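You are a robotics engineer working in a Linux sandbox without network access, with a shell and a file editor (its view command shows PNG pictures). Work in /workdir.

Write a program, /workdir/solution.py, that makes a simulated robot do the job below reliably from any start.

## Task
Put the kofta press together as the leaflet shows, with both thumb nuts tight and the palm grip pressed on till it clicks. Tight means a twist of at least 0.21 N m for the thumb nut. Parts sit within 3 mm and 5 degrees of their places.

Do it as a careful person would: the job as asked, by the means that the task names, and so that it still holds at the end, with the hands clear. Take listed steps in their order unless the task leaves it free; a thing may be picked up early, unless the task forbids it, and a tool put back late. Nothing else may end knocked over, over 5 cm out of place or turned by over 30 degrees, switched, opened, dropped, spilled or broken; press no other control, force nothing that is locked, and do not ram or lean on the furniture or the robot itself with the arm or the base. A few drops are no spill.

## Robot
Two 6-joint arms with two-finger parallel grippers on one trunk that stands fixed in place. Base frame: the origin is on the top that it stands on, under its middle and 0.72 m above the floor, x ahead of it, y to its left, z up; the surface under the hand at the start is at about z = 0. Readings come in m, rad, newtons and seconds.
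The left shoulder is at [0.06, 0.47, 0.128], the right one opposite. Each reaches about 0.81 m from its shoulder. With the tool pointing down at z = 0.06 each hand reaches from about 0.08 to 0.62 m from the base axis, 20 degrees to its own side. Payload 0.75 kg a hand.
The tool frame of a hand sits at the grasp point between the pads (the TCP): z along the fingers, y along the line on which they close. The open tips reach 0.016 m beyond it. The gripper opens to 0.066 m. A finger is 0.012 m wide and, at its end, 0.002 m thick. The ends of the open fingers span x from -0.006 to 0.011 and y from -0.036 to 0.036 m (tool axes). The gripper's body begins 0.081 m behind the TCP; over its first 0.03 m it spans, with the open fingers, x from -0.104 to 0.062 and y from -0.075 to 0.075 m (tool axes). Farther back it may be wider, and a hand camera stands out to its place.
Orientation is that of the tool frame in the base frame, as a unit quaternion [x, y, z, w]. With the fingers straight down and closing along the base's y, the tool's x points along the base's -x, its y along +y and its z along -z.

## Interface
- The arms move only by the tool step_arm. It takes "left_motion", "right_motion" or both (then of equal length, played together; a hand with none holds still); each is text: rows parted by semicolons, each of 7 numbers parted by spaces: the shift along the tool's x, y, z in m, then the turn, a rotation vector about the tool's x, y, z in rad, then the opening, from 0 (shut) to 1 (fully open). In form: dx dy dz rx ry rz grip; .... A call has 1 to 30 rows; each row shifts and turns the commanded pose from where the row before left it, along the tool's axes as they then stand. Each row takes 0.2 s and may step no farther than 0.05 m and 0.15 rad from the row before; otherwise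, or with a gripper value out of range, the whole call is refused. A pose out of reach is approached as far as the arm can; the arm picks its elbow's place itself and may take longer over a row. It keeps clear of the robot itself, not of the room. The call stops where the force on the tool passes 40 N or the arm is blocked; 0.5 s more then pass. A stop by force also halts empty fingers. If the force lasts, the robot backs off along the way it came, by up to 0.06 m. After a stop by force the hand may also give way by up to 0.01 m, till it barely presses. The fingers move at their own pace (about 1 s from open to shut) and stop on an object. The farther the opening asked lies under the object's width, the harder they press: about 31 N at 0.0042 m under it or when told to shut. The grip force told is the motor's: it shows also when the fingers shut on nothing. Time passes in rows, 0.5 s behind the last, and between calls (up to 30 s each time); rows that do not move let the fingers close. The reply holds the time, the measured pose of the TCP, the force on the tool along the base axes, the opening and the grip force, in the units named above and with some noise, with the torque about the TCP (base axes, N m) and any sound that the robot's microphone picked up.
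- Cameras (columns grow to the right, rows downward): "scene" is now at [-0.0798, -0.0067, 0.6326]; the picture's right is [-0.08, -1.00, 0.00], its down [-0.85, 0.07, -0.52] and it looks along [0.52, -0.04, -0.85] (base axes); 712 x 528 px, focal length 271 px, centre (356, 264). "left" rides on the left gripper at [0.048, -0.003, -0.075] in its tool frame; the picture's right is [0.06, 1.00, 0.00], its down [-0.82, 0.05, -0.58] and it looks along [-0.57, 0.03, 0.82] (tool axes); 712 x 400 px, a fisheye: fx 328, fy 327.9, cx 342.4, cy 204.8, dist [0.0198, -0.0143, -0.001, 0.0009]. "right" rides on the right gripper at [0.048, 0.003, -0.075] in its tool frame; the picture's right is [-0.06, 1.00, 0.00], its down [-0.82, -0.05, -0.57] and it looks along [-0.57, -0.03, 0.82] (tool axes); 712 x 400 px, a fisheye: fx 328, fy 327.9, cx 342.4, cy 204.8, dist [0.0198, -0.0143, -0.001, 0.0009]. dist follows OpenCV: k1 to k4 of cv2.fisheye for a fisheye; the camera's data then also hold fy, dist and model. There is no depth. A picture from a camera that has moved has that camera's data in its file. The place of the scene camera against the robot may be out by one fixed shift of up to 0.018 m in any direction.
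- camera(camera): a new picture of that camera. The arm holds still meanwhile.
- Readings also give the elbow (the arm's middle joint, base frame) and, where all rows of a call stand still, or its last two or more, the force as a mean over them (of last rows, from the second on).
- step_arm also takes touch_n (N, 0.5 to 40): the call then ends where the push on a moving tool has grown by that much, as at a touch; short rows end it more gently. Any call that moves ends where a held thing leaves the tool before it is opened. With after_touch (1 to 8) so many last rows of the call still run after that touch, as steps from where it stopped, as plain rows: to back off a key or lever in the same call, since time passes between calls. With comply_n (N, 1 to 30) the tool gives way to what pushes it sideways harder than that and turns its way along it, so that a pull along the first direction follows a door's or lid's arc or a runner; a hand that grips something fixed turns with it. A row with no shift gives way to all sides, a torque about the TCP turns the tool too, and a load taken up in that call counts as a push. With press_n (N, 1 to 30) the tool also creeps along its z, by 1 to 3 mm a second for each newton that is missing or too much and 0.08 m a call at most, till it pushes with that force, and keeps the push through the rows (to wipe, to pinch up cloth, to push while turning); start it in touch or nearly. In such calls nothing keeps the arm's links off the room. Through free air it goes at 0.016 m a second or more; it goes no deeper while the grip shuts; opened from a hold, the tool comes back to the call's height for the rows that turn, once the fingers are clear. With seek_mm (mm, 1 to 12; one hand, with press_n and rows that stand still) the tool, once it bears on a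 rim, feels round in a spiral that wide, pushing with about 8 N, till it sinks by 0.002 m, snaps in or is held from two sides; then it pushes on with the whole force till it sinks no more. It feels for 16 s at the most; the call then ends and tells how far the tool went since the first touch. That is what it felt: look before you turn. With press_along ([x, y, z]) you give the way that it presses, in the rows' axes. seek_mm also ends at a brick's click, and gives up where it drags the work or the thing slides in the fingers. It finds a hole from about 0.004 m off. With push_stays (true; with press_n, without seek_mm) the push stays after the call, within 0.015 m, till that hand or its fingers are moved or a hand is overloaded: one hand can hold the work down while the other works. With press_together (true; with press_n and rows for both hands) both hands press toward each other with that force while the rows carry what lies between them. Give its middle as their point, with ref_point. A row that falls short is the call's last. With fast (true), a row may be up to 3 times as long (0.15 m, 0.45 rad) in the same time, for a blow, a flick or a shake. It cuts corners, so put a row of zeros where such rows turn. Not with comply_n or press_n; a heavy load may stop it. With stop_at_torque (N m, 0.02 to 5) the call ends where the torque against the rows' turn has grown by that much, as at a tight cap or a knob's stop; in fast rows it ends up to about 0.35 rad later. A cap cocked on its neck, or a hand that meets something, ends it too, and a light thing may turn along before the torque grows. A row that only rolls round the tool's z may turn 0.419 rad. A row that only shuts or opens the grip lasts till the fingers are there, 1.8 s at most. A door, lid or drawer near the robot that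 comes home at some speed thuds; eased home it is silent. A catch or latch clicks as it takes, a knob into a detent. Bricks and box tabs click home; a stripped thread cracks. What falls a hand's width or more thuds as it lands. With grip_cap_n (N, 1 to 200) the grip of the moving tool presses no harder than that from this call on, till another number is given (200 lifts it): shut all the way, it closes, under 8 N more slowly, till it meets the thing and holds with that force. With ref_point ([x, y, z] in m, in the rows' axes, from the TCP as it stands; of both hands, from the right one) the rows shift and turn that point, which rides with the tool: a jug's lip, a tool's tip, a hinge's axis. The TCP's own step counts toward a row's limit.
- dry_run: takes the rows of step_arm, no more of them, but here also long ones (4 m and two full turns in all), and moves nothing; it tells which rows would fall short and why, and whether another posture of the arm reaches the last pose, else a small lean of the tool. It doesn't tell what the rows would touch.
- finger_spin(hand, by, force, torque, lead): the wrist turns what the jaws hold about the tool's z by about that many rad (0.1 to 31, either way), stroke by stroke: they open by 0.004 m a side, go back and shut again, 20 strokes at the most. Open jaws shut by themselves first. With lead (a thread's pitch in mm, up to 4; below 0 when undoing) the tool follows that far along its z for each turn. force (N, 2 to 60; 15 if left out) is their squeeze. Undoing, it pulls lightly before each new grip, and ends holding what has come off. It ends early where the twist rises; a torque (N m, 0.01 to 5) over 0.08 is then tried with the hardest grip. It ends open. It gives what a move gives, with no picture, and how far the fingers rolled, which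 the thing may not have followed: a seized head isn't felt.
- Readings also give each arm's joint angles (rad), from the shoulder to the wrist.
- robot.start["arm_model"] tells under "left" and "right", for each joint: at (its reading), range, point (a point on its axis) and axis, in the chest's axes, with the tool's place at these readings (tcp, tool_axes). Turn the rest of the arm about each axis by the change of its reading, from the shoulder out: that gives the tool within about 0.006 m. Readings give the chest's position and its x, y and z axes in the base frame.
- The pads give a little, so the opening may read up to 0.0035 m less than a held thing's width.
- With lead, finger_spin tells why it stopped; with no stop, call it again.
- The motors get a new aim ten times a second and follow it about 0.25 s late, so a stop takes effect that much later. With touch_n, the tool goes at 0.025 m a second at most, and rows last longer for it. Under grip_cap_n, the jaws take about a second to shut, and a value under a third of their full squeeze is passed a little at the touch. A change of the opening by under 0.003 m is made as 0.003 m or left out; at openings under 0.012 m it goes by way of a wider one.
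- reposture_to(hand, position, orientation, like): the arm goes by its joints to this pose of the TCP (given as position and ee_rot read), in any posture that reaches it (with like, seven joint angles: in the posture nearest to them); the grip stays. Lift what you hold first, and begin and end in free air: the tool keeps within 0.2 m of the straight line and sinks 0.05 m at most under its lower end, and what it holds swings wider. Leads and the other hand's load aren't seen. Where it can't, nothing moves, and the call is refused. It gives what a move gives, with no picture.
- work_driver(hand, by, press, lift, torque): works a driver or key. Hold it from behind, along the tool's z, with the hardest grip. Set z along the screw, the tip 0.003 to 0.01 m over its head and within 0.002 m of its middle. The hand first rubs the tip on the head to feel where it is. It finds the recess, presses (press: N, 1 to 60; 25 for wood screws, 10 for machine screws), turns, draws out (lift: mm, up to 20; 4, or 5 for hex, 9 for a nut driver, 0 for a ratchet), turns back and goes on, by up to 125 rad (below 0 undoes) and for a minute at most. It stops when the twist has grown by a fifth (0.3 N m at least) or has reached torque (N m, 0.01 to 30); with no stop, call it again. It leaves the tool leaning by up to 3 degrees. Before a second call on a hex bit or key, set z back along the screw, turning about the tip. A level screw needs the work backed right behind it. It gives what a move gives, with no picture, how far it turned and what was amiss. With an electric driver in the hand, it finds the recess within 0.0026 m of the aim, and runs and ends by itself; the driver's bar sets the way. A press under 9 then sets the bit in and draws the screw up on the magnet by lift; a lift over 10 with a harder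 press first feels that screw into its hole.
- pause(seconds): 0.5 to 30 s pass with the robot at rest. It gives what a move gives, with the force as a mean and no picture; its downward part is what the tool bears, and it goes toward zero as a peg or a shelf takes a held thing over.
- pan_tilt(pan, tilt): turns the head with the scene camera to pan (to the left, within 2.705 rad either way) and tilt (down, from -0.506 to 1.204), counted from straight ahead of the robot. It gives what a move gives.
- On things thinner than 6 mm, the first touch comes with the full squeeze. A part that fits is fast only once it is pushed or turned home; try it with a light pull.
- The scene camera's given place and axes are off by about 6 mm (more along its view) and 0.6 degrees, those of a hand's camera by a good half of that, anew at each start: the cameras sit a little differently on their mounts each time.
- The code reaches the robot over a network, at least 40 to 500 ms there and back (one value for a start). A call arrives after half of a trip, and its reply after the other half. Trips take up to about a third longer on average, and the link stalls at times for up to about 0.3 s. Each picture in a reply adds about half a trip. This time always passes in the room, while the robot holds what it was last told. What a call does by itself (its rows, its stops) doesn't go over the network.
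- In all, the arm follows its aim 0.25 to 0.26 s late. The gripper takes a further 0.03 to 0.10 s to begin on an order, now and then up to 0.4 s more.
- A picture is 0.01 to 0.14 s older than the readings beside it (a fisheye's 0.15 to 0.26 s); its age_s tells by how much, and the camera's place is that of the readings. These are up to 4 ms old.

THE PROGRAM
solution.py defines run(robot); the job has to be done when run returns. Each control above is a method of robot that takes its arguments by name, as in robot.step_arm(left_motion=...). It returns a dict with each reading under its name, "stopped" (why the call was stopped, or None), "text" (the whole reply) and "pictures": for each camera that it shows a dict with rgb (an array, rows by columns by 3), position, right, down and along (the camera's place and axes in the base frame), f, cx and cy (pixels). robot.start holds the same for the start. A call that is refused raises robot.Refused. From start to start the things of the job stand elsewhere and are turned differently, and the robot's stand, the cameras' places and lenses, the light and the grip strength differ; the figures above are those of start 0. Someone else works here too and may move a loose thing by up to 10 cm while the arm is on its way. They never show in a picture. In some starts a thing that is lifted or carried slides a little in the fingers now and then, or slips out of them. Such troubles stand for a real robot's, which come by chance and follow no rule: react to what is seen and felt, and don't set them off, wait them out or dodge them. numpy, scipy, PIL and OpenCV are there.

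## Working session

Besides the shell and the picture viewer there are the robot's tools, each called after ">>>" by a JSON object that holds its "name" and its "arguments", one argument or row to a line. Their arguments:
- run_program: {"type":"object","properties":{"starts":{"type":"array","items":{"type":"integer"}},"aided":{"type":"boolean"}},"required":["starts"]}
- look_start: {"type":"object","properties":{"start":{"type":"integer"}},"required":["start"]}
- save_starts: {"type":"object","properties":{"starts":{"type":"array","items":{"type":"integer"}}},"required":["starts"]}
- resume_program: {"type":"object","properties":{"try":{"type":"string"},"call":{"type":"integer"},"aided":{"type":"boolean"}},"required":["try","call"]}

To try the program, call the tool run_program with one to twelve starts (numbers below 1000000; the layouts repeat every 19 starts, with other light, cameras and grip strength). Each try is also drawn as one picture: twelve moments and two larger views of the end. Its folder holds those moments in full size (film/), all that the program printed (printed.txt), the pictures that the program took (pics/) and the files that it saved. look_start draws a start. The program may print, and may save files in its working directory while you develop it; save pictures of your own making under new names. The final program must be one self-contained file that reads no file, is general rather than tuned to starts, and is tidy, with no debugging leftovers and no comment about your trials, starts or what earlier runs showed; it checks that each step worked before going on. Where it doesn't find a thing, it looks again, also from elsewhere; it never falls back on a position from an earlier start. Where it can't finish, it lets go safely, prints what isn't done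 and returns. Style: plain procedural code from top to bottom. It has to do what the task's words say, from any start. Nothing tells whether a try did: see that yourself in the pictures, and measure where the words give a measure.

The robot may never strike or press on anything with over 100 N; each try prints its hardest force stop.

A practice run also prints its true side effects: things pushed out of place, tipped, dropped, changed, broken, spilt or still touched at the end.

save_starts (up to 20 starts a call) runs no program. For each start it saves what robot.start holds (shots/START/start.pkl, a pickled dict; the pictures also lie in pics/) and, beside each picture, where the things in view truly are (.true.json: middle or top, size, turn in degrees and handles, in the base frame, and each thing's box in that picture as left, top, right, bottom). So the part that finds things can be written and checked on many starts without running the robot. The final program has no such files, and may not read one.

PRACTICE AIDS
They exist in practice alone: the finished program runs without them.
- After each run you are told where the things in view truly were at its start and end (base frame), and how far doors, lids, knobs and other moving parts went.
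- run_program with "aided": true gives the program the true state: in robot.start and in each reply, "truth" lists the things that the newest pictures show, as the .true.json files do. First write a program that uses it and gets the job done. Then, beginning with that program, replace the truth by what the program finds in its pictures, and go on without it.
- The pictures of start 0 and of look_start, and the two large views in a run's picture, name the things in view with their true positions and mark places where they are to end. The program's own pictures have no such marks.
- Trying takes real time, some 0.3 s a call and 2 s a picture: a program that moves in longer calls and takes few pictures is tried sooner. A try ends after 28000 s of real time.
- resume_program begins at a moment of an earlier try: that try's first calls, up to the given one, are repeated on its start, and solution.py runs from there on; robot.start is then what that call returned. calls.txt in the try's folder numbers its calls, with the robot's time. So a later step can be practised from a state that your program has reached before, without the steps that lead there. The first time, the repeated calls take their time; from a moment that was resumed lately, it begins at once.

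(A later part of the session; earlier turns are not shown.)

```bash
cd /workdir && cat src/f_paths.py src/g_search.py
```

```text
# ---------------------------------------------------------------- keeping clear

# Balls (x, y, z, radius) that fill a finger, y counted from its pad, and the rest of the hand.
FINGER_BALLS = np.array([(x, y, z, r) for xs, y, z, r in (
    ((0.5, 7.5), 1, 14.5, 1.5), ((-1, 4, 8), 2.7, 8, 2.7), ((-3, 8.5), 5, 0, 4), ((-5, 2, 9), 7.5, -9, 5.5),
    ((-7, 9), 10.5, -19, 7.5), ((-9, 10), 13.5, -31, 9.5), ((-13, 13), 18, -45, 13), ((-13, 13), 22, -62, 16))
    for x in xs]) * MM
BODY_BALLS = np.array(
    [(x, y, -94, 15) for x in (-10, 10) for y in range(-62, 63, 20)] + [(48, 0, -78, 19), (38, 0, -100, 18)]
    + [(-82, 0, -117, 30), (-50, 0, -125, 22), (-15, 0, -120, 32), (-8, 0, -160, 34), (0, 0, -200, 36)]) * MM
HEAD_PIECES = [tube(55, 0, 0, 25, x=10), block(110, 110, 560, 700, x=-70)] + [
    tube(35, 0, z, z + 150, x=-0.2 * z) for z in range(0, 600, 150)]
FOOT_PIECES = [tube(115, 0, 0, 30), tube(80, 0, 0, 160)]
POLE_BALLS = np.array([(5, 0, 0, 64)] + [(-0.27 * z, 0, z, 32) for z in range(40, 400, 25)]) * MM
FOOT_BALLS = np.array([(90 * np.cos(k / 4), 90 * np.sin(k / 4), 5, 20) for k in range(25)]
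                      + [(0, 0, 20, 80), (0, 0, 90, 65), (-150, 0, 20, 75)]) * MM


def reachable(hand, T, slack=0.0):
    """The joint angles for T if the arm works well there, or no more than slack from where it does; else None."""
    q = joints(hand, T)
    return q if (q > EASY_RANGE[:, 0] - slack).all() and (q < EASY_RANGE[:, 1] + slack).all() else None


def part_balls(kind):
    balls = []
    for piece in SHAPES[kind]:
        r = max(piece.half.min(), 5 * MM)
        if piece.profile is None:
            xs, ys = (np.linspace(r - h, h - r, int(h / r) + 1) for h in piece.half[:2])
            spots = np.array(list(itertools.product(xs, ys)))
        else:
            r = min(r, 8 * MM)
            angles = np.arange(10 if piece.half[0] > 1.5 * r else 1) * np.pi / 5
            spots = np.c_[np.cos(angles), np.sin(angles)] * (piece.half[0] - r) * (len(angles) > 1)
        reach = max(0.0, piece.half[2] - r)
        for z in np.linspace(-reach, reach, int(reach / r) + 2):
            balls += [(*(piece.centre + (x, y, z)), r) for x, y in spots]
    return np.array(balls)


def carried(balls, T):
    return np.c_[apply(T, balls[:, :3]), balls[:, 3]]


def hand_balls(opening, load=None):
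    """The balls that fill the hand, and the part that it holds (load: its name), in the tool frame."""
    finger = FINGER_BALLS + [0, opening / 2, 0, 0]
    parts = [carried(part_balls(W.things[load].kind), local_pose(load, W.x))] if load else []
    return np.vstack([finger, finger * [1, -1, 1, 1], BODY_BALLS] + parts)


def arm_balls(hand, q, balls):
    elbow, wrist, tool = links(hand, q)
    forearm = np.c_[np.linspace(elbow[:3, 3], wrist[:3, 3], 7), np.full(7, 0.038)]
    return np.vstack([carried(balls, tool), forearm])


def obstacles(without=()):
    """The poses and kinds of all things that are not in a hand."""
    return [(pose_of(name), thing.kind) for name, thing in W.things.items()
            if name not in without and thing.holder not in SIDE]


def gaps(balls, things):
    """How far each ball is from the nearest of the things (a tenth of a metre at most)."""
    out = np.full(balls.shape[:-1], 0.1)
    for T, kind in things:
        local = apply(inverse(T), balls[..., :3])
        for piece in SHAPES[kind]:
            near = ((local - piece.centre) ** 2).sum(-1) < (np.linalg.norm(piece.half) + 0.08) ** 2
            if near.any():
                out[near] = np.minimum(out[near], piece_distance(piece, local[near]) - balls[..., 3][near])
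    return out


def fixed_gaps(balls):
    """How far each ball is from the head's pole and the arms' feet."""
    feet = [piece_distance(piece, balls[..., :3] - shoulder(hand) * [1, 1, 0]) for hand in SIDE for piece in FOOT_PIECES]
    return np.min(feet + [piece_distance(piece, balls[..., :3]) for piece in HEAD_PIECES], 0) - balls[..., 3]


def room(hand, qs, balls, things):
    """The free room round the arm at each of the joint angles qs."""
    balls = np.array([arm_balls(hand, q, balls) for q in qs])
    over_unknown = balls[..., 2] - balls[..., 3] - W.unknown_height
    return np.min([gaps(balls, things), fixed_gaps(balls) - 0.01, over_unknown + 0.005], 0).min(1)


def other_hand(hand):
    return "left" if hand == "right" else "right"


def outward(hand, point):
    """The direction, seen from above, from a shoulder to a point."""
    return np.arctan2(point[1] - shoulder(hand)[1], point[0] - shoulder(hand)[0])


def joint_path(stops):
    path = []
    for a, b in zip(stops, stops[1:]):
        count = int(np.abs((b - a) * [0.55, 0.55, 0.5, 0.25, 0.25, 0.2]).max() / 0.02) + 1
        path += list(np.linspace(a, b, count + 1)[1:])
    return path


def follow(hand, path):
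    """Leads an arm through true postures, and learns its trim from how it ends."""
    arm = W.arm[hand]
    qs = [joints(hand, arm.read)] + [joints(hand, as_read(hand, links(hand, q)[2])) for q in path]
    leads = [FRICTION * np.clip((b - a) / 0.002, -1, 1) for a, b in zip(qs, qs[1:])]
    stopped = send(hand, [links(hand, q + lead + arm.trim / 2)[2] for q, lead in zip(qs[1:], leads)], rest=2)
    if stopped:
        raise Trouble(f"the {hand} arm was stopped on its way: {stopped}")
    arm.goal = qs[-1]
    arm.trim = arm.trim / 2 + 0.7 * (arm.goal - joints(hand, arm.read)).clip(-0.015, 0.015)


def travel(hand, goal):
    """Takes the tool through free air to the true pose goal."""
    arm, things = W.arm[hand], obstacles()
    balls = hand_balls(max(arm.opening, arm.grip), arm.held)
    start, end = joints(hand, tool_pose(hand)), joints(hand, goal)
    ends = [links(hand, q)[2] for q in (start, end)]
    ends_room = room(hand, [start, end], balls, things)

    def raised(T):
        inward = unit((shoulder(hand) - T[:3, 3]) * [1, 1, 0])
        return [[]] + [[joints(hand, moved(T, inward * back + UP * up)).clip(*(EASY_RANGE + [-0.08, 0.08]).T)]
                       for up in (0.04, 0.09, 0.15, 0.22, 0.3) for back in (0.0, 0.05, 0.12, 0.2)]

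    def is_clear(stops, margin):
        path = joint_path(stops)
        spots = np.array([links(hand, q)[2][:3, 3] for q in path])
        needed = np.min([np.minimum(margin, free - 2 * MM + 0.2 * np.linalg.norm(spots - T[:3, 3], axis=1))
                         for T, free in zip(ends, ends_room)], 0)
        return all((room(hand, path[k::3], balls, things) > needed[k::3]).all() for k in range(min(3, len(path))))

    routes = sorted(([start, *a, *b, end] for a in raised(ends[0]) for b in raised(ends[1])),
                    key=lambda stops: np.abs(np.diff(stops, axis=0)[:, :3]).sum() + 0.1 * len(stops))
    for margin in (0.045, 0.025, 0.012, 0.004):
        legs = {}
        for stops in routes:
            for a, b in zip(stops, stops[1:]):
                key = a.tobytes() + b.tobytes()
                if key not in legs:
                    legs[key] = is_clear([a, b], margin)
                if not legs[key]:
                    break
            else:
                return follow(hand, joint_path(stops))
    raise Trouble(f"no free way for the {hand} arm")


def park(hand):
    spot = shift(0.27, 0.56 * SIDE[hand], 0.34)
    if np.linalg.norm(tool_pose(hand)[:3, 3] - spot[:3, 3]) > 0.04:
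        travel(hand, spot @ pointing(outward(hand, spot[:3, 3]), 10 * DEG))


def looking_at(hand, point, distance, yaw, tilt):
    """The tool pose that shows a point just above the middle of the hand camera's picture."""
    T = pointing(yaw, tilt)
    return moved(T, point - apply(T @ nominal_mount(hand), [0, -0.12 * distance, distance]))




def visit(hands, point, distances, angles, without=()):
    """Takes a picture of a point from the first free viewpoint among the angles (yaw, tilt). None if there is none."""
    for (yaw, tilt), hand, distance in itertools.product(angles, hands, distances):
        T = looking_at(hand, point, distance, outward(hand, point) + yaw * DEG, tilt * DEG)
        q, eye = reachable(hand, T), (T @ nominal_mount(hand))[:3, 3]
        if q is not None and room(hand, [q], hand_balls(FULL_OPENING), obstacles())[0] > 0.04 and (
                not hidden(eye, point[None], solids(without))[0]):
            park(other_hand(hand))
            W.arm[hand].grip = FULL_OPENING
            travel(hand, T)
            return picture(hand)
    return None


# ---------------------------------------------------------------- finding things

CELL = 2.5 * MM
GROUND = np.stack([*np.mgrid[-0.15:1.1:CELL, -0.85:0.85:CELL], np.zeros((500, 680))], -1)
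COLOURS = {  # the logarithms of red over green, blue over green and brightness, less the table's; and their spreads
    "table": ((-0.02, 0.0, 0.0), (0.06, 0.06, 0.17)), "steel": ((0.0, 0.03, -0.5), (0.07, 0.07, 0.22)),
    "red": ((0.86, 0.16, -0.24), (0.14, 0.07, 0.3)), "wood": ((0.39, -0.09, -0.05), (0.06, 0.06, 0.35)),
    "white": ((0.17, 0.19, 0.36), (0.06, 0.06, 0.25)), "black": ((0.14, 0.21, -0.55), (0.06, 0.06, 0.25)),
    "brass": ((0.42, -0.52, -0.3), (0.13, 0.17, 0.45)), "brown": ((0.46, 0.08, -0.2), (0.1, 0.06, 0.3))}
LOOKS = {  # the colour of each thing, and the tilts at which it can come to rest; the largest things first
    "base": ("red", (0,)), "board": ("wood", (0,)), "rest": ("wood", (0,)),
    "cradle": ("white", (0,)), "yoke": ("red", (0,)), "nozzle": ("brass", (0, 57, 180)),
    "guide": ("black", (0, 90, 180)), "piston": ("white", (0, 99.6)), "cup": ("white", (0, 90, 180)),
    "grip": ("brown", (0, 48, 82, 180)), "nut": ("brass", (0, 90, 180)), "sleeve": ("black", (0, 90)),
    "barrel": ("steel", (0, 90))}
MISTAKEN_FOR = {"barrel": tuple(COLOURS), "grip": ("red", "brass")}
BARREL_MOUTH = tube(25.5, 0, 79, 80)  # the barrel's wall mirrors the table
UPSIDE_DOWN_HANDICAP = {"cup": 0.08, "guide": 0.03, "grip": 0.03, "nut": -0.13}  # offsets how many edges each end shows
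TWINS = ("sleeve", "nut")
NAMES = [kind + number for kind in LOOKS for number in ("", " 2")[:1 + (kind in TWINS)]]
SHIFTED = np.array([4 * MM, 4 * MM, 0, 0, 0, 3 * DEG])
TIPPED = np.array([5 * MM, 5 * MM, 5 * MM, 6 * DEG, 6 * DEG, 4 * DEG])


def colour_maps(view):
    """For each colour, how likely the camera sees it where it looks at each point of the table's plane."""
    if not hasattr(view, "colours"):
        view.eye = eye_pose(view, W.x)
        local = apply(inverse(view.eye), GROUND)
        pixels = project(view, local).astype(np.float32)
        seen = (look_up(view.free, pixels) > 0) & (local[..., 2] > 0.02)
        logs = np.log(cv2.remap(view.image, pixels, None, cv2.INTER_LINEAR) + 8)
        tone = logs @ np.array([[1, 0, 1 / 3], [-1, -1, 1 / 3], [0, 1, 1 / 3]], np.float32)
        middle = seen & (np.abs(GROUND[..., 0] - 0.3) < 0.35) & (np.abs(GROUND[..., 1]) < 0.6)
        green = middle & (tone[..., :2].max(-1) < -0.02)
        tone -= np.median(tone[green], 0) if green.any() else 0
        odds = {colour: (1 + (((tone - np.float32(mean)) / np.float32(spread)) ** 2).sum(-1) / 4) ** -4
                for colour, (mean, spread) in COLOURS.items()}
        total = sum(odds.values()) + 0.001
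        view.colours = {colour: odd / total * seen for colour, odd in odds.items()}
        view.colours["steel"] = np.maximum(view.colours["steel"], 0.7 * (seen - view.colours["table"]))
    return view.colours


def table_top(view):
    """The cells of the ground that belong to the table, or that something on it may hide."""
    bare = cv2.erode((colour_maps(view)["table"] > 0.7).astype(np.uint8), np.ones((9, 9)))
    corners = cv2.boxPoints(cv2.minAreaRect(cv2.findNonZero(bare)))
    return cv2.dilate(cv2.fillConvexPoly(bare, corners.astype(int), 1), np.ones((7, 7)))


def shadow(view, pieces, T):
    """The patch of the ground that the pieces of a thing hide, without its thin rods: the first cell, and a mask."""
    eye, pieces = view.eye[:3, 3], [piece for piece in pieces if piece.half[:2].max() > 6 * MM]
    signs = np.array(list(itertools.product((-1, 1), repeat=3)))
    corners = apply(T, np.vstack([piece.centre + signs * piece.half for piece in pieces]))
    cast = eye + (corners - eye) * eye[2] / (eye[2] - corners[:, 2:]).clip(0.03)
    cells = ((cast - GROUND[0, 0])[:, :2] / CELL).astype(int)
    low = (cells.min(0) - 4).clip(0, np.array(GROUND.shape[:2]) - 2)
    high = np.maximum(cells.max(0) + 5, low + 2)
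    patch = GROUND[low[0]:high[0], low[1]:high[1]]
    mask = hidden(eye, patch.reshape(-1, 3) - UP * 2 * MM, [(T, pieces)])
    return low, mask.reshape(patch.shape[:2]).astype(np.uint8)


def coloured_pieces(kind, T):
    return [BARREL_MOUTH] if kind == "barrel" and lean(T) < 0.1 else SHAPES[kind]


def resting(kind, tilt, yaw):
    """The pose of a thing that rests at a tilt, its middle over the origin."""
    T = turn("z", yaw) @ turn("y", tilt * DEG)
    if SHAPES[kind][0].profile is None:
        return moved(T, -apply(T, middle_of(kind)) * [1, 1, 0])
    r, z = np.vstack([piece.profile for piece in SHAPES[kind] if piece.profile is not None]).T
    lowest = (z * T[2, 2] - r * np.sin(tilt * DEG)).min() if tilt else 0.0
    return moved(T, -apply(T, middle_of(kind)) * [1, 1, 0] - UP * lowest)


def middle_of(kind):
    return SHAPES[kind][0].centre


def turned_over(kind, T):
    """The pose of a round part at T with its ends swapped."""
    return T @ shift(*2 * middle_of(kind)) @ turn("y", np.pi)


def centre_of(name):
    return apply(pose_of(name), middle_of(W.things[name].kind))


def floors_under(kind, point, doubt):
    """The heights of the surfaces that a thing may rest on when its middle is within doubt of point."""
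    floors = {0.0}
    for name, height in (("board", 12 * MM), ("base", 16 * MM), ("rest", 16 * MM)):
        if name in W.things and kind in GRASPS:
            spot = apply(inverse(pose_of(name)), point * [1, 1, 0] + UP * 8 * MM)
            gap = min(piece_distance(piece, spot) for piece in SHAPES[name]) - (40 * MM if kind in BARS else 0)
            floors |= {height} if gap < doubt else set()
            floors -= {0.0} if gap < 10 * MM - doubt and (name == "rest") == (kind in BARS) else set()
    return floors


def lay_on(view, paint, kind, T, reach):
    """Shifts a thing by up to reach cells, to where it covers the most of the paint and least paint lies round it."""
    pieces = coloured_pieces(kind, T)
    low, mask = shadow(view, pieces, T)
    rim = cv2.dilate(mask, np.ones((7, 7))) - cv2.dilate(mask, np.ones((3, 3)))
    template = (mask / (mask.sum() + 10) - 0.6 * rim / (rim.sum() + 10)).astype(np.float32)
    window = cv2.getRectSubPix(paint, tuple(np.add(mask.shape, 2 * reach)[::-1].tolist()),
                               tuple((low + (np.array(mask.shape) - 1) / 2)[::-1].tolist()))
    _, score, _, spot = cv2.minMaxLoc(cv2.matchTemplate(window, template, cv2.TM_CCORR))
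    way = (np.array(spot[::-1]) - reach) * CELL * (1 - apply(T, pieces[0].centre)[2] / view.eye[2, 3])
    return score, moved(T, [*way, 0])


def paint_for(view, name):
    """Where the colour of a thing shows on the table and is not accounted for by another."""
    kind = name.split()[0]
    paint = (colour_maps(view)[LOOKS[kind][0]] * W.table).astype(np.float32)
    for other, thing in W.things.items():
        if other != name and (other == "leaflet" or LOOKS[thing.kind][0] in (LOOKS[kind][0], *MISTAKEN_FOR.get(kind, ()))):
            low, mask = shadow(view, SHAPES[thing.kind], pose_of(other))
            paint[low[0]:low[0] + mask.shape[0], low[1]:low[1] + mask.shape[1]] *= 1 - cv2.dilate(mask, np.ones((5, 5)))
    return paint


def guesses_for(view, name, within):
    """Poses in which a thing would explain a patch of its colour, each with how well it does, the best first."""
    kind, paint = name.split()[0], paint_for(view, name)
    size, tilts = int(SHAPES[kind][0].half.max() / CELL), LOOKS[kind][1]
    blurred, eye, guesses = cv2.blur(paint, (size + 2,) * 2), view.eye[:3, 3], []
    blurred = (blurred - 0.7 * cv2.blur(paint, (5 * size,) * 2)) * within
    for _ in range(2 if size > 30 else 5):
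        _, height, _, cell = cv2.minMaxLoc(blurred)
        if height < 0.08:
            break
        cv2.circle(blurred, cell, 2 * size + 4, 0, -1)
        spot = GROUND[cell[::-1]]
        for tilt in tilts:
            is_round = tilt % 180 == 0 and kind in GRASPS and kind not in BARS
            for floor in floors_under(kind, spot, 0.06):
                poses = [resting(kind, tilt, yaw) for yaw in ([0.0] if is_round else YAWS)]
                over = spot + (eye - spot) * (floor + apply(poses[0], middle_of(kind))[2]) / eye[2]
                score, T = max((lay_on(view, paint, kind, moved(T, [*over[:2], floor]), size + 12) for T in poses),
                               key=lambda laid: laid[0])
                score, T = max((lay_on(view, paint, kind, moved(T, 0, UP * more * DEG), 4)
                                for more in ([0] if is_round else (-5, 0, 5))), key=lambda laid: laid[0])
                if floor in floors_under(kind, apply(T, middle_of(kind)), 5 * MM):
                    guesses.append((score - 0.15 * (tilt != tilts[0]), T))
    return sorted(guesses, key=lambda guess: -guess[0])


def find(view, name, within=True, need=0.55):
    """Looks for a thing where it was, then in all the ways that it can rest. Returns the share of its edges found.

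    Where its edges don't show but its colour does, it is noted there, roughly.
    """
    known = [(0.0, SHIFTED)] if name in W.things else []
    share = best_fit(view, name, known, 0.8)
    if not share:
        guesses = [guess for guess in guesses_for(view, name, within)[:10] if guess[0] > 0.2]
        share = best_fit(view, name, known + [(guesses[0][0] - score, (T, spread_of(5, 0.3, 0.1, 3)))
                                              for score, T in guesses], need)
        if not share and guesses and guesses[0][0] > 0.3:
            put(name, guesses[0][1], spread_of(8, 0.3, 0.1, 5))
            tie_to(view, name)
            share = 0.01
        if view.camera in SIDE and name in PARTS and 0 < share < 0.7:
            share = best_fit(view, name, [(0.0, TIPPED)], max(0.72, share + 0.1)) or share
    return share


def check_rest(view, name):
    """Fits a part that looks much alike from all sides in each way that it can rest there, and keeps the best fit."""
    kind, spot = W.things[name].kind, centre_of(name)

    def handicap(T):
        return UPSIDE_DOWN_HANDICAP[kind] if is_upside_down(T) else 0.03 * is_on_side(T)

    if kind in UPSIDE_DOWN_HANDICAP:
        poses = [shift(*spot[:2], floor) @ resting(kind, tilt, yaw) for floor in floors_under(kind, spot, 5 * MM)
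                 for tilt in LOOKS[kind][1] for yaw in (YAWS[::3] if tilt % 180 else [0])]
        guesses = [(handicap(T), (T, spread_of(3, 0.3, 0.1, 12), None, middle_of(kind)[2])) for T in poses]
        best_fit(view, name, [(handicap(pose_of(name)) - 0.01, 0 * SHIFTED)] + guesses, enough=1.0)


def is_gone(view, name):
    """Whether the bare table shows where a thing should be."""
    bare, T = colour_maps(view)["table"], pose_of(name)
    low, mask = shadow(view, coloured_pieces(W.things[name].kind, T), T)
    return (bare[low[0]:low[0] + mask.shape[0], low[1]:low[1] + mask.shape[1]] * mask).sum() > 0.5 * mask.sum() + 1


def around(view, point, radius):
    """The cells of the ground that a thing within radius of point may hide."""
    eye = eye_pose(view, W.x)[:3, 3]
    scale = eye[2] / max(0.03, eye[2] - point[2])
    return np.linalg.norm(GROUND - eye - (point - eye) * scale, axis=-1) < radius * scale


def find_leaflet(view):
    """Notes the leaflet, which is only in the way, by the near edge of the largest white patch."""
    def outlines(mask):
        return cv2.findContours(mask, cv2.RETR_EXTERNAL, cv2.CHAIN_APPROX_NONE)[0]

    white = cv2.morphologyEx((colour_maps(view)["white"] > 0.3).astype(np.uint8), cv2.MORPH_CLOSE, np.ones((9, 9)))
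    white = cv2.morphologyEx(cv2.fillPoly(white, outlines(white), 1), cv2.MORPH_OPEN, np.ones((29, 29)))
    for outline in sorted(outlines(white), key=len)[-1:]:
        columns, rows = cv2.approxPolyDP(cv2.convexHull(outline), 4, True)[:, 0].T
        corners = GROUND[rows, columns]
        a, b = min(zip(corners, np.roll(corners, 1, 0)), key=lambda ends: (ends[0] + ends[1])[0] - abs(ends[0] - ends[1])[1])
        yaw = np.arctan((b - a)[0] / (a - b)[1])
        put("leaflet", shift(*(a + b) / 2) @ turn("z", yaw) @ turn("y", 20 * DEG), spread_of(15, 0, 0, 3))
```

```bash
cd /workdir && cat src/h_plans.py src/i_locate.py
```

```text
# ---------------------------------------------------------------- choosing grasps

GRASPS = {  # the width of each part where it is taken, and the heights on it where the pads may lie
    "cup": (50, (14, 17)), "sleeve": (20, (42, 34)), "cradle": (63, (4, 7)), "nozzle": (59, (37, 40)),
    "barrel": (51, (68,)), "piston": (10, (93, 60)), "guide": (56, (12, 14)), "yoke": (36, (7, 8.5)),
    "nut": (30, (9.5, 12)), "grip": (38, (17, 20))}
PLACES = {  # in the leaflet's order: how high each part comes to rest, and the heights where it meets an opening
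    "cup": (16, (22,)), "sleeve": (16, (193,)), "cradle": (66, (193,)), "nozzle": (46, (74,)), "barrel": (78, (90,)),
    "piston": (78, (158,)), "guide": (151, (210, 198)), "yoke": (168, (210, 198, 193)), "nut": (184, (193,)),
    "grip": (199, (210,))}
PARTS = [name for kind in PLACES for name in NAMES if name.split()[0] == kind]
BARS = {"cradle": 3, "yoke": 1}  # by how many steps of YAWS the fingers may be askew before they meet the arms
TALL = ("barrel", "piston")  # held so high that the hand's camera has to look down to see the base
HOME, RIM = 2.2 * MM, 3.3 * MM  # how near to its place, or to an opening, a part is taken to rest on it
YAWS = np.arange(24) * 15 * DEG
TILTS = np.array([0, 10, 20, 30, 40, 50, 56, 62, -10, -20, -40, -50]) * DEG
HOVER, LIFT = 35 * MM, 45 * MM
PAD = shift(-3.5 * MM, 0, -10 * MM)  # from the middle of the pads to the TCP


def width_of(kind):
    return GRASPS[kind][0] * MM


def wide_for(kind):
    return min(FULL_OPENING, width_of(kind) + 16 * MM)


def strain(q):
    """How awkward a posture is."""
    return 1.5 * max(0, 1 - q[2]) + max(0, q[2] - 2.3) + 0.15 * abs(q[3]) + 0.06 * abs(q[5]) + max(0, 0.6 - q[4])


def cheapest(hand, options, opening, things, slack=0.0):
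    """Of options (cost, tool poses, result), the cost and result of the best that the arm can pass through freely."""
    ranked = []
    for cost, poses, result in options:
        qs = list(itertools.takewhile(lambda q: q is not None, (reachable(hand, T, slack) for T in poses)))
        if len(qs) == len(poses) and np.ptp(qs, axis=0).max() < 1.5:
            ranked.append((cost + max(map(strain, qs)), qs, result))
    balls, best = hand_balls(opening), (np.inf, None)
    least = np.where(np.r_[balls[:, 2] > 0, [False] * 7], 0.3 * MM, 4 * MM) - 0.02 * slack
    for cost, qs, result in sorted(ranked, key=lambda option: option[0]):
        if cost >= best[0]:
            break
        world = np.array([arm_balls(hand, q, balls) for q in qs])
        if (np.minimum(gaps(world, things), world[..., 2] - world[..., 3]) > least).all() and (
                fixed_gaps(world) > 0.01).all():
            free = gaps(world + [0, 0, 15 * MM, 0], things).min()
            best = min(best, (cost + max(0, 1 - free / (15 * MM)), result), key=lambda option: option[0])
    return best


def fits_hand(kind, hold):
    """Whether the open hand goes round a part with the tool at hold in the part's frame."""
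    return gaps(carried(hand_balls(wide_for(kind)), hold), [(np.eye(4), kind)]).min() > 0.5 * MM


def lowering(T, rise, drop=0.0):
    """The poses on the straight way down to drop above T, from rise above it."""
    return [moved(T, UP * up) for up in np.linspace(rise, drop, int((rise - drop) / 0.02) + 2)]


def rise_over(place, seated):
    """How far above its seat the tool begins to lower a part."""
    rise = place.entries[0] + 20 * MM
    return max(rise, ROD_TOP + 36 * MM - seated[2, 3]) if place.holder else rise


def is_on_side(T):
    return 35 * DEG < lean(T) < 135 * DEG


def is_upside_down(T):
    return lean(T) >= 135 * DEG


def on_table(T, cost=0.0):
    return SimpleNamespace(holder=None, pose=T, cost=cost, entries=[0.0])


def goal_of(place):
    return pose_of(place.holder) @ place.pose if place.holder else place.pose


def places_on_base(name):
    """The place of a part in the press, in each way that it may be turned."""
    kind = name.split()[0]
    z, entries = PLACES[kind]
    taken = [thing.anchor[0, 3] for other, thing in W.things.items() if other != name and thing.kind == kind and thing.holder]
    return [SimpleNamespace(holder="base", pose=shift(x, 0, z * MM) @ turn("z", spin), cost=0.0,
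                            entries=[(entry - z) * MM for entry in entries])
            for x in ((-ROD_X, ROD_X) if kind in TWINS else (0.0,)) if x not in taken
            for spin in ((0, np.pi) if kind in BARS else YAWS)]


def is_seated(name, leeway=3 * MM):
    if name not in W.things or W.things[name].holder != "base":
        return False
    T = local_pose(name, W.x)
    return T[2, 3] < PLACES[W.things[name].kind][0] * MM + leeway and lean(T) < 4 * DEG


def is_guided(T, place):
    """Whether a part at T has entered the first opening on the way to a place, or is there."""
    way = (T - goal_of(place))[:3, 3]
    return np.hypot(*way[:2]) < 6 * MM and way[2] < max(place.entries[0] - RIM, HOME) and lean(inverse(T) @ goal_of(place)) < 0.2


def plan_place(hand, name, hold, places, slack=0.0):
    """The best way to set a part down with the tool at hold in its frame: (cost, (place, drop))."""
    kind, options = W.things[name].kind, []
    if is_on_side(places[0].pose):  # it is rolled so that the fingers close level
        spin = np.arctan2(hold[0, 1], hold[1, 1])
        places = [on_table(place.pose @ turn("z", spin + more), place.cost) for place in places for more in (0, np.pi)]
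    for place in places:
        seated = goal_of(place) @ hold
        if kind in TALL and place.holder and (seated @ nominal_mount(hand))[2, 2] > -0.52 + slack:
            continue
        for drop in (0.0, 0.02, 0.035, 0.048) if kind == "sleeve" and place.holder else (0.0, 0.007, 0.014)[:1 + 2 * (slack > 0.1)]:
            options.append((place.cost + 15 * drop, lowering(seated, rise_over(place, seated), drop), (place, drop)))
    return cheapest(hand, options, wide_for(kind), obstacles([name]), slack)


def plan_pick(hand, name, holds, slack=0.0):
    """The best of the holds to take a part with: (cost, hold)."""
    T, kind = pose_of(name), W.things[name].kind
    options = [(3 * max(0, abs((T @ hold)[2, 1]) - 0.05), [T @ hold @ shift(z=-HOVER), T @ hold @ shift(z=-HOVER / 2), T @ hold,
                                                           moved(T @ hold, UP * LIFT)], hold) for hold in holds]
    return cheapest(hand, options, wide_for(kind), obstacles([name]), slack)


def plan_carry(name, places, hands=SIDE, slack=0.0):
    """The best way for one hand to take a part to one of the places: (cost, hand, hold), or None."""
    kind, T, best = W.things[name].kind, pose_of(name), None
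    upper_end, heights = (turned_over(kind, np.eye(4)), (11, 13)) if is_upside_down(T) else (np.eye(4), GRASPS[kind][1])
    tilts = np.outer(lean(T) + np.array([0, -0.35, 0.35]), (1, -1)).ravel() if is_on_side(T) and is_on_side(places[0].pose) else TILTS
    for hand, tilt, (rank, height) in itertools.product(hands, tilts, enumerate(heights)):
        failures = sum(np.exp(-abs(tilt - tried) / 0.3) for other, tried in W.failed if other == hand)
        start = 0.5 * abs(tilt) + 0.4 * rank + 0.6 * failures
        holds = [upper_end @ shift(z=height * MM) @ pointing(yaw, tilt) @ PAD for yaw in YAWS]
        for alike in [holds[k % 12::12] for k in range(-BARS[kind], BARS[kind] + 1)] if kind in BARS else [holds]:
            if (best and start >= best[0]) or not fits_hand(kind, alike[0]):
                continue
            cost, hold = plan_pick(hand, name, alike, slack)
            if hold is not None and not (best and start + cost >= best[0]):
                cost += start + plan_place(hand, name, hold, places)[0]
                if cost < (best[0] if best else np.inf):
                    best = cost, hand, hold
    return best


def distance_from(hand, points):
    return np.linalg.norm((np.asarray(points) - shoulder(hand))[..., :2], axis=-1)


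def table_spots(name, hands, tilt, keep_off=()):
    """A few free spots on the table where one hand can rest a part and one take it again, each as a list of places."""
    kind, things, found = W.things[name].kind, obstacles([name]) + list(keep_off), []
    spots = np.array([(x, y, 0.02, width_of(kind) / 2) for x in np.arange(0.1, 0.56, 0.02) for y in np.arange(-0.44, 0.45, 0.02)])
    free = np.minimum(gaps(spots, things), fixed_gaps(spots) - 0.03)
    cost = 20 * (0.07 - free).clip(0) + np.where(free < 0.02, np.inf, 0)
    cost += 2 * (np.linalg.norm(spots[:, :2] - pose_of(name)[:2, 3], axis=1) < 0.05)
    for hand, weight in zip(hands, (2, 4)):
        way = distance_from(hand, spots[:, :3])
        cost += weight * (np.abs(way - 0.4) - 0.08).clip(0) + np.where(way > 0.72, np.inf, 0)
    while len(found) < 5 and cost.min() < np.inf:
        spot = spots[cost.argmin(), :2]
        poses = [shift(*spot) @ resting(kind, tilt, yaw) for yaw in YAWS]
        balls = np.array([carried(part_balls(kind), T) for T in poses])
        clear = np.minimum(gaps(balls, things), fixed_gaps(balls)).min(1) > 12 * MM
        if clear.any():
            found.append([on_table(T, 0.5 * cost.min()) for T in itertools.compress(poses, clear)])
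        cost[np.linalg.norm(spots[:, :2] - spot, axis=1) < (0.06 if clear.any() else 0.01)] = np.inf
    return found


def rest_tilts(name):
    """The tilts at which a part may be put on the table next, the best first. It takes two goes to turn it over."""
    T = pose_of(name)
    return (90,) if is_upside_down(T) else (0, LOOKS[W.things[name].kind][1][1]) if is_on_side(T) else (0,)


def plan_relay(name, places, keep_off=()):
    """The best first leg for a part, to a spot on the table from where it gets to the places: (hand, hold, spot)."""
    thing, error, best = W.things[name], W.x[W.slot[name]], (np.inf, None)
    pairs = sorted(itertools.product(SIDE, SIDE), key=lambda hands: distance_from(hands[0], pose_of(name)[:3, 3])
                   + distance_from(hands[1], goal_of(places[0])[:3, 3]))
    for tilt in rest_tilts(name):
        for first, second in pairs:
            for spot in table_spots(name, (first, second), tilt, keep_off):
                leg = plan_carry(name, spot, [first]) if best[0] > 2 else None
                if leg and leg[0] < best[0]:
                    there = plan_place(first, name, leg[2], spot)[1][0].pose
                    W.things[name] = SimpleNamespace(kind=thing.kind, anchor=moved(there, -error[:3], -error[3:]), holder=None)
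                    onward = plan_carry(name, places, [second], -0.03)
                    W.things[name] = thing
                    cost = leg[0] + (onward[0] if onward else 5 + 10 * distance_from(second, there[:3, 3]))
                    best = min(best, (cost, (first, leg[2], spot)), key=lambda option: option[0])
        if best[1]:
            return best[1]
    raise Trouble(f"no hand can take the {name}")




# ---------------------------------------------------------------- keeping track of things

VIEWS = [(yaw, tilt) for yaw in (0, 40, -40, 80, -80) for tilt in (0, 20, 40, -15)]
SWEEP = [(0.35, 0), (0.15, 0.2), (0.15, -0.2), (0.35, 0.35), (0.35, -0.35), (0.58, 0), (0.58, 0.35), (0.58, -0.35),
         (0.3, 0.58), (0.3, -0.58)]
COCKED = np.array([(15, 0, 0), (-15, 0, 0), (0, 15, 0), (0, -15, 0), (0, 0, 20), (0, 0, -20)]) * DEG
PLAY = spread_of(0.5, 0.7, 0.3, 0.4)  # of a part in its seat


def scene_view():
    for hand in SIDE:
        park(hand)
    return picture("scene")


def close_view(point, name, skip=0):
    """A picture of a point from close by. Each skip gives another viewpoint."""
    hands = sorted(SIDE, key=lambda hand: abs(distance_from(hand, point) - 0.4))
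    first = 4 * skip % len(VIEWS)
    viewpoints = hands, point, (0.22, 0.28, 0.34), VIEWS[first:] + VIEWS[:first]
    return visit(*viewpoints, [name]) or visit(*viewpoints, W.things)


def fit_base(view):
    """Fits the base, which may have been pushed, and the parts that sit in it. Returns their share of edges found."""
    for name in W.fitted:
        put(name, W.things[name].anchor, PLAY, "base")
    shown = {name: thing_edges(view, W.things[name].kind, pose_of(name), solids([name]))[5].sum() + 1e-9
             for name in ["base"] + W.fitted}
    names = [name for name in sorted(shown, key=shown.get, reverse=True)[:4] if shown[name] > 25] or ["base"]

    def fit_press(view, _, need):
        return np.average([fit_thing(view, name, need) or 0.0 for name in names], weights=[shown[name] for name in names])

    in_view = look_up(view.lit, project(view, apply(inverse(eye_pose(view, W.x)), centre_of("base"))))
    guesses = [(0.0, 0 * SHIFTED)] + [(0.1, SHIFTED)] * int(in_view or sum(shown.values()) > 100)
    return best_fit(view, "base", guesses + [(0.22, 7 * SHIFTED)] * int(in_view), fitter=fit_press)


def review(view, names):
    """Finds again those of the things that are lost or have left their places. Returns whether one is missing."""
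    for name in names:
        if name not in W.things or (W.things[name].holder is None and is_gone(view, name)):
            if not find(view, name):
                W.things.pop(name, None)
    return any(name not in W.things for name in names)


def review_table():
    view = scene_view()
    if fit_base(view) < 0.55:
        former = heading(pose_of("base"))
        find(view, "base")
        if abs(wrap(heading(pose_of("base")) - former)) > np.pi / 2:
            W.things["base"].anchor = W.things["base"].anchor @ turn("z", np.pi)
    if "leaflet" not in W.things or is_gone(view, "leaflet"):
        find_leaflet(view)
    review(view, NAMES[1:])


def locate_base():
    for skip in range(3):
        view = close_view(pose_of("base")[:3, 3] + UP * 0.1, "base", skip)
        if view and fit_base(view) > 0.55:
            return view
        review_table()
    raise Trouble("the base can't be made out")


def find_on_base(view, name, highest=0.2, need=0.6):
    """Looks for a part at its place in the press, on the way down to it, and cocked on a rim.

    Returns the share of its edges found.
    """
    middle, guesses = middle_of(name.split()[0])[2], []
    for place in places_on_base(name)[::len(YAWS)]:
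        for height in np.arange(0, min(highest, place.entries[0]) + 5 * MM, 9 * MM):
            guesses.append((0.06 * (height > 0), (moved(place.pose, UP * height), spread_of(1.5, 3, 2, 1), "base", middle)))
        for height, cocked in itertools.product(place.entries, COCKED):
            guesses.append((0.1, (moved(place.pose, UP * height, cocked), spread_of(3, 4, 6, 8), "base", middle)))
    return best_fit(view, name, sorted(guesses, key=lambda guess: guess[0]), need)


def sweep_for(name):
    """Looks over the table with the hands' cameras, for a part that the head doesn't see."""
    for x, y in SWEEP:
        view = close_view(np.array([x, y, 0.06]), name)
        if view and find(view, name) > 0.55:
            return
        W.things.pop(name, None)


def locate(name):
    """Makes sure from close by of how a part lies, and that the things round it are still there."""
    for attempt in range(4):
        if name not in W.things:
            sweep_for(name) if attempt == 2 else review_table()
        point = centre_of(name) if name in W.things else None
        view = None if point is None else close_view(point, name, attempt)
        if view:
            fit_base(view)
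            on_base = W.things[name].holder == "base"
            share = find_on_base(view, name) if on_base else find(view, name, around(view, point, 0.13))
            if share > 0.55 or (share and attempt == 3):
                if not on_base:
                    check_rest(view, name)
                near = [other for other in NAMES[1:] if other in W.things and np.linalg.norm(centre_of(other) - point) < 0.22]
                if review(view, [other for other in near if other != name]):
                    review_table()
                return
            if attempt or not share:
                del W.things[name]
    raise Trouble(f"the {name} can't be found")
```

```bash
cd /workdir && cat src/j_skills.py src/k_drag.py
```

```text
# ---------------------------------------------------------------- picking and setting down

HOLD_SPREAD = np.array([1 * MM, 0.4 * MM, 1 * MM, 0.7 * DEG, 0.8 * DEG, 1.5 * DEG])
SLID_SPREAD = np.array([3 * MM, 0.5 * MM, 4 * MM, 2 * DEG, 6 * DEG, 3 * DEG])
LEAD_STEP = np.array([3 * MM, 3 * MM, 6 * MM, 1 * DEG, 1 * DEG, 1 * DEG])
TIGHT_FITS = {"piston": 45 * MM, "guide": 30 * MM, "yoke": 20 * MM}  # how far the aim may lead to push a part home
NUDGES = np.array([(0, 0, 0), (0, 0, 0), (1, 0, 0), (-1, 0, 0), (0, 1, 0), (0, -1, 0)]) * 1.3 * MM


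def check_hold(hand):
    arm = W.arm[hand]
    if abs(arm.opening - width_of(W.things[arm.held].kind)) > 6 * MM:
        raise Trouble(f"the {arm.held} has left the fingers")


def fit_held(view):
    """Measures afresh how a part sits in the fingers, in which it may have slid. Returns its share of edges found."""
    arm = W.arm[view.camera]
    check_hold(view.camera)
    guesses = [(0.0, 0, HOLD_SPREAD), (0.08, 0, SLID_SPREAD), (0.2, 0, 2.5 * SLID_SPREAD)]
    if W.things[arm.held].kind in BARS:
        guesses += [(0.15, spin, SLID_SPREAD) for spin in (-10, 10, -20, 20)]
    share = best_fit(view, arm.held, [(handicap, (arm.seat @ turn("z", spin * DEG), spread, view.camera, arm.pads))
                                      for handicap, spin, spread in guesses])
    found = local_pose(arm.held, W.x)
    if np.abs(np.r_[(found - arm.seat)[:3, 3], rotation_between(arm.seat, found)] / HOLD_SPREAD).max() > 2.5:
        arm.seat = found
    return share


def look(hand, name=None):
    """Takes a picture with a hand, and fits the base, what the hand holds and the named thing, which has to be there."""
    view, before = picture(hand), pose_of("base")
    if W.arm[hand].held and not fit_held(view) and name:
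        raise Trouble(f"the {W.arm[hand].held} can't be made out in the fingers")
    share = fit_base(view)
    if name not in (None, "base"):
        share = best_fit(view, name, [(0.0, 0 * SHIFTED), (0.1, SHIFTED), (0.15, TIPPED)])
    if name and not share:
        raise Trouble(f"the {name} is not where it was")
    if np.abs(pose_of("base") - before)[:3].dot([ROD_X, 0, 0, 1]).max() > 15 * MM:
        raise Trouble("the base has moved")


def close_in(hand, name, hold, width, opening, squeeze=200):
    """Takes the tool to hold in a thing's frame, looking on the way, and shuts the fingers on the given width."""
    arm = W.arm[hand]
    park(other_hand(hand))
    arm.grip = FULL_OPENING

    def grasp(back=0.0):
        return pose_of(name) @ hold @ shift(z=-back)

    travel(hand, grasp(HOVER))
    loosen(name, spread_of(1.5, 0, 0, 1))
    look(hand, name)
    arm.grip = opening
    for back in (25 * MM, 18 * MM):
        steer(hand, grasp(back))
    look(hand, name)
    for back in (14, 12, 11, 10, 9.5):
        miss = steer(hand, grasp(back * MM))
        if abs(miss[:3] @ grasp()[:3, 1]) < 0.2 * (opening - width):
            break
    for back in (4 * MM, 0):
        steer(hand, grasp(back))
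    set_grip(hand, 0, squeeze)
    if abs(arm.opening - width + 1.5 * MM) > 4 * MM:
        raise Trouble(f"the {name} is not between the fingers")


def rise(hand, way):
    """Lifts the tool straight up, as far as the arm reaches."""
    start = tool_pose(hand)
    for up in np.linspace(0, way, int(way / 0.05) + 2)[1:]:
        if reachable(hand, moved(start, UP * up), 0.12) is not None:
            steer(hand, moved(start, UP * up), pace=0.015, learn=0)


def lift_clear(hand):
    """Lifts what a hand holds off the table, or out of the press."""
    T = pose_of(W.arm[hand].held)
    spot = apply(inverse(pose_of("base")), T[:3, 3])
    in_press = abs(spot[0]) < ROD_X + 0.015 and abs(spot[1]) < 0.015
    rise(hand, max(0.01, PLACES[W.things[W.arm[hand].held].kind][1][0] * MM + 0.02 - T[2, 3]) if in_press else LIFT)


def take_hold(hand, name, hold):
    arm, kind = W.arm[hand], W.things[name].kind
    W.grasp = hand, np.arcsin(hold[2, 0]) * (1 if is_upside_down(pose_of(name)) else -1)
    close_in(hand, name, hold, width_of(kind), wide_for(kind))
    arm.held, arm.pads, arm.came_from = name, (hold @ inverse(PAD))[2, 3], pose_of(name)
    arm.place, arm.tries = None, 0
    local = inverse(tool_pose(hand)) @ pose_of(name)
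    arm.seat = moved(local, [0, -apply(local, UP * arm.pads)[1], 0])
    put(name, arm.seat, HOLD_SPREAD, hand, arm.pads)


def pick(hand, name, hold):
    take_hold(hand, name, hold)
    lift_clear(hand)
    look(hand)


def above(hand, place, height):
    """The tool pose that holds a part at a height over its place."""
    return moved(goal_of(place) @ inverse(local_pose(W.arm[hand].held, W.x)), UP * height)


def height_over(hand, place):
    return -miss_of(hand, above(hand, place, 0))[2]


def line_up(hand, place):
    """Brings a part to just above the first opening on its way."""
    entry = place.entries[0]
    for height in [*np.arange(height_over(hand, place), entry + 12 * MM, -0.04)[1:], entry + 12 * MM, entry + 8 * MM]:
        steer(hand, above(hand, place, height))
    look(hand, place.holder)
    for height in (6, 5, 4, 3.5, 3, 2.5, 2):
        if np.hypot(*steer(hand, above(hand, place, entry + height * MM))[:2]) < 0.7 * MM:
            break
    if place.holder:
        look(hand, place.holder)


def push_down(hand, end, give, rims=(), till_click=False):
    """Moves the tool straight down to the pose end. Returns how far above it the tool comes to a halt.

    The arm yields and twists under a push, so its aim leads ever more. Once the tool stands, it leads by up to give,
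    but only a little at the end and at the heights rims, where a part may stand on the edge of an opening.
    """
    lead, height = np.zeros(6), np.inf
    while True:
        before, height = height, -miss_of(hand, end)[2]
        nearest = min([abs(height - rim) for rim in rims] + [1.0])
        if height < before - 0.4 * MM:
            most = give + 12 * MM
        else:
            most = 2 * MM if height < HOME else 8 * MM if nearest < RIM else give
        if height < 0.5 * MM or lead[2] < -most or W.arm[hand].force[2] > 35 or (till_click and W.clicked):
            return height
        step = 4 * MM if min(nearest, height) < 12 * MM or lead[2] < -3 * MM else 12 * MM
        goal = moved(end, UP * max(height - step, -1.5 * MM))
        steer(hand, moved(goal, lead[:3], lead[3:]), learn=0)
        lead += 0.5 * miss_of(hand, goal).clip(-LEAD_STEP, LEAD_STEP)
        lead[:2] = lead[:2].clip(-4 * MM - 0.3 * abs(lead[2]), 4 * MM + 0.3 * abs(lead[2]))


def lower(hand, place, drop):
    """Lowers a part to drop above its place. Where it stands on a rim or cocks, it is drawn back and lined up again."""
    name, rims = W.arm[hand].held, np.array(place.entries) - drop
    give = TIGHT_FITS.get(W.things[name].kind, 16 * MM) if place.holder else 4 * MM
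    for attempt, nudge in enumerate(NUDGES):
        felt = push_down(hand, moved(above(hand, place, drop), nudge), give, rims)
        relax(hand)
        look(hand)
        seen, is_cocked = height_over(hand, place) - drop, lean(pose_of(name)) > 5 * DEG
        if not place.holder or ((felt + seen) / 2 < HOME + attempt * 0.4 * MM and not is_cocked):
            return
        if is_cocked or np.abs(rims - seen).min() < RIM + 1 * MM:
            for up in (6, 5, 4):
                steer(hand, above(hand, place, drop + seen + up * MM))
                look(hand, place.holder)
    raise Trouble(f"the {name} doesn't go in")


def let_go(hand, place):
    """Opens the fingers, draws the hand off and looks where the part has come to rest."""
    arm = W.arm[hand]
    name, kind = arm.held, W.things[arm.held].kind
    height, clear = height_over(hand, place), rise_over(place, above(hand, place, 0))
    set_grip(hand, wide_for(kind))
    put(name, place.pose, spread_of(1.5, 1, 1, 1), place.holder, arm.pads)
    arm.held = None
    rise(hand, 0.03)
    view = picture(hand)
    fit_base(view)
    if not place.holder:
        fit_thing(view, name)
    elif not (find_on_base(view, name, height, 0.55) or find_on_base(view, name, need=0.62)):
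        put(name, moved(place.pose, UP * max(height, 8 * MM)), spread_of(1.5, 3, 2, 1), place.holder, arm.pads)
    rise(hand, max(0.005, clear - height - 0.03))


def set_down(hand, places):
    """Takes what a hand holds to the best of the places and leaves it there."""
    name = W.arm[hand].held
    hold = inverse(local_pose(name, W.x))
    way = next(filter(None, (plan_place(hand, name, hold, places, slack)[1] for slack in (0.0, 0.06, 0.12))), None)
    if way is None:
        raise Trouble(f"there is no way to set the {name} down")
    place, drop = way
    W.arm[hand].place = place
    if not is_guided(pose_of(name), place):
        loosen("base", SHIFTED / 6)
        travel(hand, above(hand, place, rise_over(place, above(hand, place, 0))))
        look(hand, place.holder)
        line_up(hand, place)
    lower(hand, place, drop)
    let_go(hand, place)


def put_aside(hand):
    """Stands what a hand holds on a free spot of the table, or lays it back, unless it has got to its place."""
    arm = W.arm[hand]
    look(hand)
    if arm.place and is_guided(pose_of(arm.held), arm.place):
        return let_go(hand, arm.place)
    lift_clear(hand)
    look(hand)
    places = sum(table_spots(arm.held, (hand, hand), rest_tilts(arm.held)[0]), [])
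    set_down(hand, places + [on_table(arm.came_from, 5.0)] * int(arm.came_from[2, 3] < 0.06))


def give_up(hand):
    """Lowers what a hand holds straight down till it touches, and leaves it there."""
    arm, start = W.arm[hand], tool_pose(hand)
    push_down(hand, moved(start, -UP * (start[2, 3] - 20 * MM)), 8 * MM)
    relax(hand)
    set_grip(hand, FULL_OPENING)
    del W.things[arm.held]
    arm.held = None


def recover():
    """Gets both hands empty and clear after a step has gone wrong, and looks what has changed."""
    slipped = []
    for hand, arm in W.arm.items():
        relax(hand)
        if arm.held:
            set_grip(hand, 0)
            if abs(arm.opening - width_of(W.things[arm.held].kind)) > 6 * MM:
                slipped.append(arm.held)
                del W.things[arm.held]
                arm.held = None
            elif arm.tries < 3:
                arm.tries += 1
                put_aside(hand)
            else:
                give_up(hand)
        if arm.grip == 0:
            set_grip(hand, min(FULL_OPENING, arm.opening + 12 * MM))
        if tool_pose(hand)[2, 3] < 0.26:
            rise(hand, 0.04)
    for name in slipped:
        find_on_base(locate_base(), name)
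    if "base" in W.things:
        review_table()
# ---------------------------------------------------------------- bringing the base within reach

UPRIGHT_REACH = 0.51  # how far from a shoulder a tool can stand upright over a rod
TRAIL = 0.18  # pulled by a rod, the base follows like a trailer of this length
PLATE_BALLS = np.array([(x, y, 10, 15) for x in range(-75, 76, 25) for y in range(-40, 41, 20)]) * MM


def farthest_rod(T):
    """How far the worst of the rods and the middle of a base at T is from its nearer shoulder."""
    points = apply(T, np.outer((-ROD_X, 0, ROD_X), (1, 0, 0)))
    return np.min([distance_from(hand, points) for hand in SIDE], 0).max()


def trailed(T, rod, way):
    """The poses that a base at T goes through when its rod at x = rod is moved by way."""
    poses, count = [T], int(np.linalg.norm(way) / 0.02) + 1
    for _ in range(count):
        ahead = apply(poses[-1], [rod, 0, 0]) + way / count
        line = (ahead - apply(poses[-1], [rod - np.sign(rod) * TRAIL, 0, 0])) * np.sign(rod)
        poses.append(shift(*ahead) @ turn("z", np.arctan2(line[1], line[0])) @ shift(-rod))
    return poses


def plan_tow_grasp(rod, poses, things):
    """The hand, and its hold on the base, that can lead a rod along the poses of the base: (hand, hold) or None."""
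    options, balls = [], hand_balls(40 * MM)
    way = [apply(T, [rod, 0, 0]) - apply(poses[0], [rod, 0, 0]) for T in poses]
    for hand, yaw, tilt in itertools.product(SIDE, np.array([0, 20, -20, 40, -40]) * DEG, np.array([55, 65, 45]) * DEG):
        pads = apply(poses[0], [rod, 0, 48 * MM])
        tool = shift(*pads) @ pointing(outward(hand, pads) + yaw, tilt) @ shift(PAD[0, 3])
        tools = [tool @ shift(z=-HOVER)] + [moved(tool, step) for step in way] + [moved(tool, way[-1]) @ shift(z=-HOVER)]
        qs = [reachable(hand, T) for T in tools]
        if all(q is not None for q in qs):
            options.append((max(map(strain, qs)) + 0.5 * abs(yaw) + abs(tilt - 55 * DEG), hand, tool, qs))
    for _, hand, tool, qs in sorted(options, key=lambda option: option[0]):
        if room(hand, qs, balls, things).min() > 12 * MM and all(
                room(hand, [q], balls, [(T, "base")])[0] > 6 * MM for q, T in zip(qs, poses[:1] + poses + poses[-1:])):
            return hand, inverse(poses[0]) @ tool
    return None


def plan_tow():
    """The easiest pull that brings the base within reach: (rod, poses, hand, hold, the parts in the way)."""
    T, steps = pose_of("base"), np.arange(-0.3, 0.31, 0.02)
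    names = [name for name in W.things if "base" not in unknowns_of(name)]
    pulls = [(rod, trailed(T, rod, np.array([x, y, 0]))) for rod in (-ROD_X, ROD_X) for x in steps for y in steps
             if 0.01 < np.hypot(x, y) < 0.3]
    pulls = [(rod, poses) for rod, poses in pulls if farthest_rod(poses[-1]) < UPRIGHT_REACH - 0.012]
    options = []
    for rod, poses in pulls:
        swept = np.array([carried(PLATE_BALLS, pose) for pose in poses])
        cost, in_the_way = 0.1 * len(poses) + 20 * max(0, farthest_rod(poses[-1]) - UPRIGHT_REACH + 0.035), []
        for name in names:
            free = gaps(swept, [(pose_of(name), W.things[name].kind)]).min(1)
            if (free < np.minimum(free[0] - 1 * MM, 10 * MM + 1.5 * MM * np.arange(len(poses)))).any():
                in_the_way.append(name)
            cost += 1 if name in in_the_way else 15 * max(0, 0.04 - free[-1])
        if fixed_gaps(swept).min() > 0.06 and all(W.things[name].kind in GRASPS for name in in_the_way):
            options.append((cost, rod, poses, in_the_way))
    for _, rod, poses, in_the_way in sorted(options, key=lambda option: option[0]):
        grasp = plan_tow_grasp(rod, poses, obstacles(["base"] + in_the_way))
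        if grasp:
            return rod, poses, *grasp, in_the_way
    raise Trouble("the base is out of reach and can't be pulled nearer")


def drag(hand, hold, rod, poses):
    """Pulls the base by a rod along the poses. The aim has to lead, for the arm gives way."""
    arm = W.arm[hand]
    way = apply(poses[-1], [rod, 0, 0]) - apply(poses[0], [rod, 0, 0])
    close_in(hand, "base", hold, 8 * MM, 40 * MM)
    start, lead = tool_pose(hand), np.zeros(6)
    try:
        for _ in range(len(poses) * 3 + 12):
            done = (tool_pose(hand) - start)[:3, 3] @ unit(way)
            if done > np.linalg.norm(way) - 3 * MM:
                break
            goal = moved(start, unit(way) * min(done + 15 * MM, np.linalg.norm(way)))
            steer(hand, moved(goal, lead[:3], lead[3:]), learn=0)
            miss = miss_of(hand, goal)
            lead += 0.5 * (miss - np.r_[unit(way) * 3 * MM, 0, 0, 0])
            lead = lead.clip(*np.outer((-1, 1), (0.07, 0.07, 0.004, 0.15, 0.15, 0.15)))
    finally:
        gone = (tool_pose(hand) - start)[:3, 3] * [1, 1, 0]
        put("base", trailed(pose_of("base"), rod, gone)[-1], spread_of(8, 0.2, 0.05, 5))
        relax(hand)
        set_grip(hand, 40 * MM)
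    steer(hand, tool_pose(hand) @ shift(z=-HOVER), learn=0)
    locate_base()


def bring_base():
    """Sees to it that both rods can be reached from straight above, first clearing the base's way of parts."""
    for _ in range(10):
        if farthest_rod(pose_of("base")) < UPRIGHT_REACH + (0.025 if is_seated("cup") else 0):
            return
        rod, poses, hand, hold, in_the_way = plan_tow()
        if in_the_way:
            keep_off = [(T, "base") for T in poses + [poses[-1] @ shift(*(hold @ shift(z=-0.12))[:2, 3])]]
            name = in_the_way[0]
            locate(name)
            ahead = [on_table(poses[-1] @ shift(z=0.15) @ turn("z", yaw)) for yaw in YAWS]
            hand, hold, spot = plan_relay(name, ahead, keep_off)
            pick(hand, name, hold)
            set_down(hand, spot)
        else:
            drag(hand, hold, rod, poses)
    raise Trouble("the base doesn't come within reach")
```

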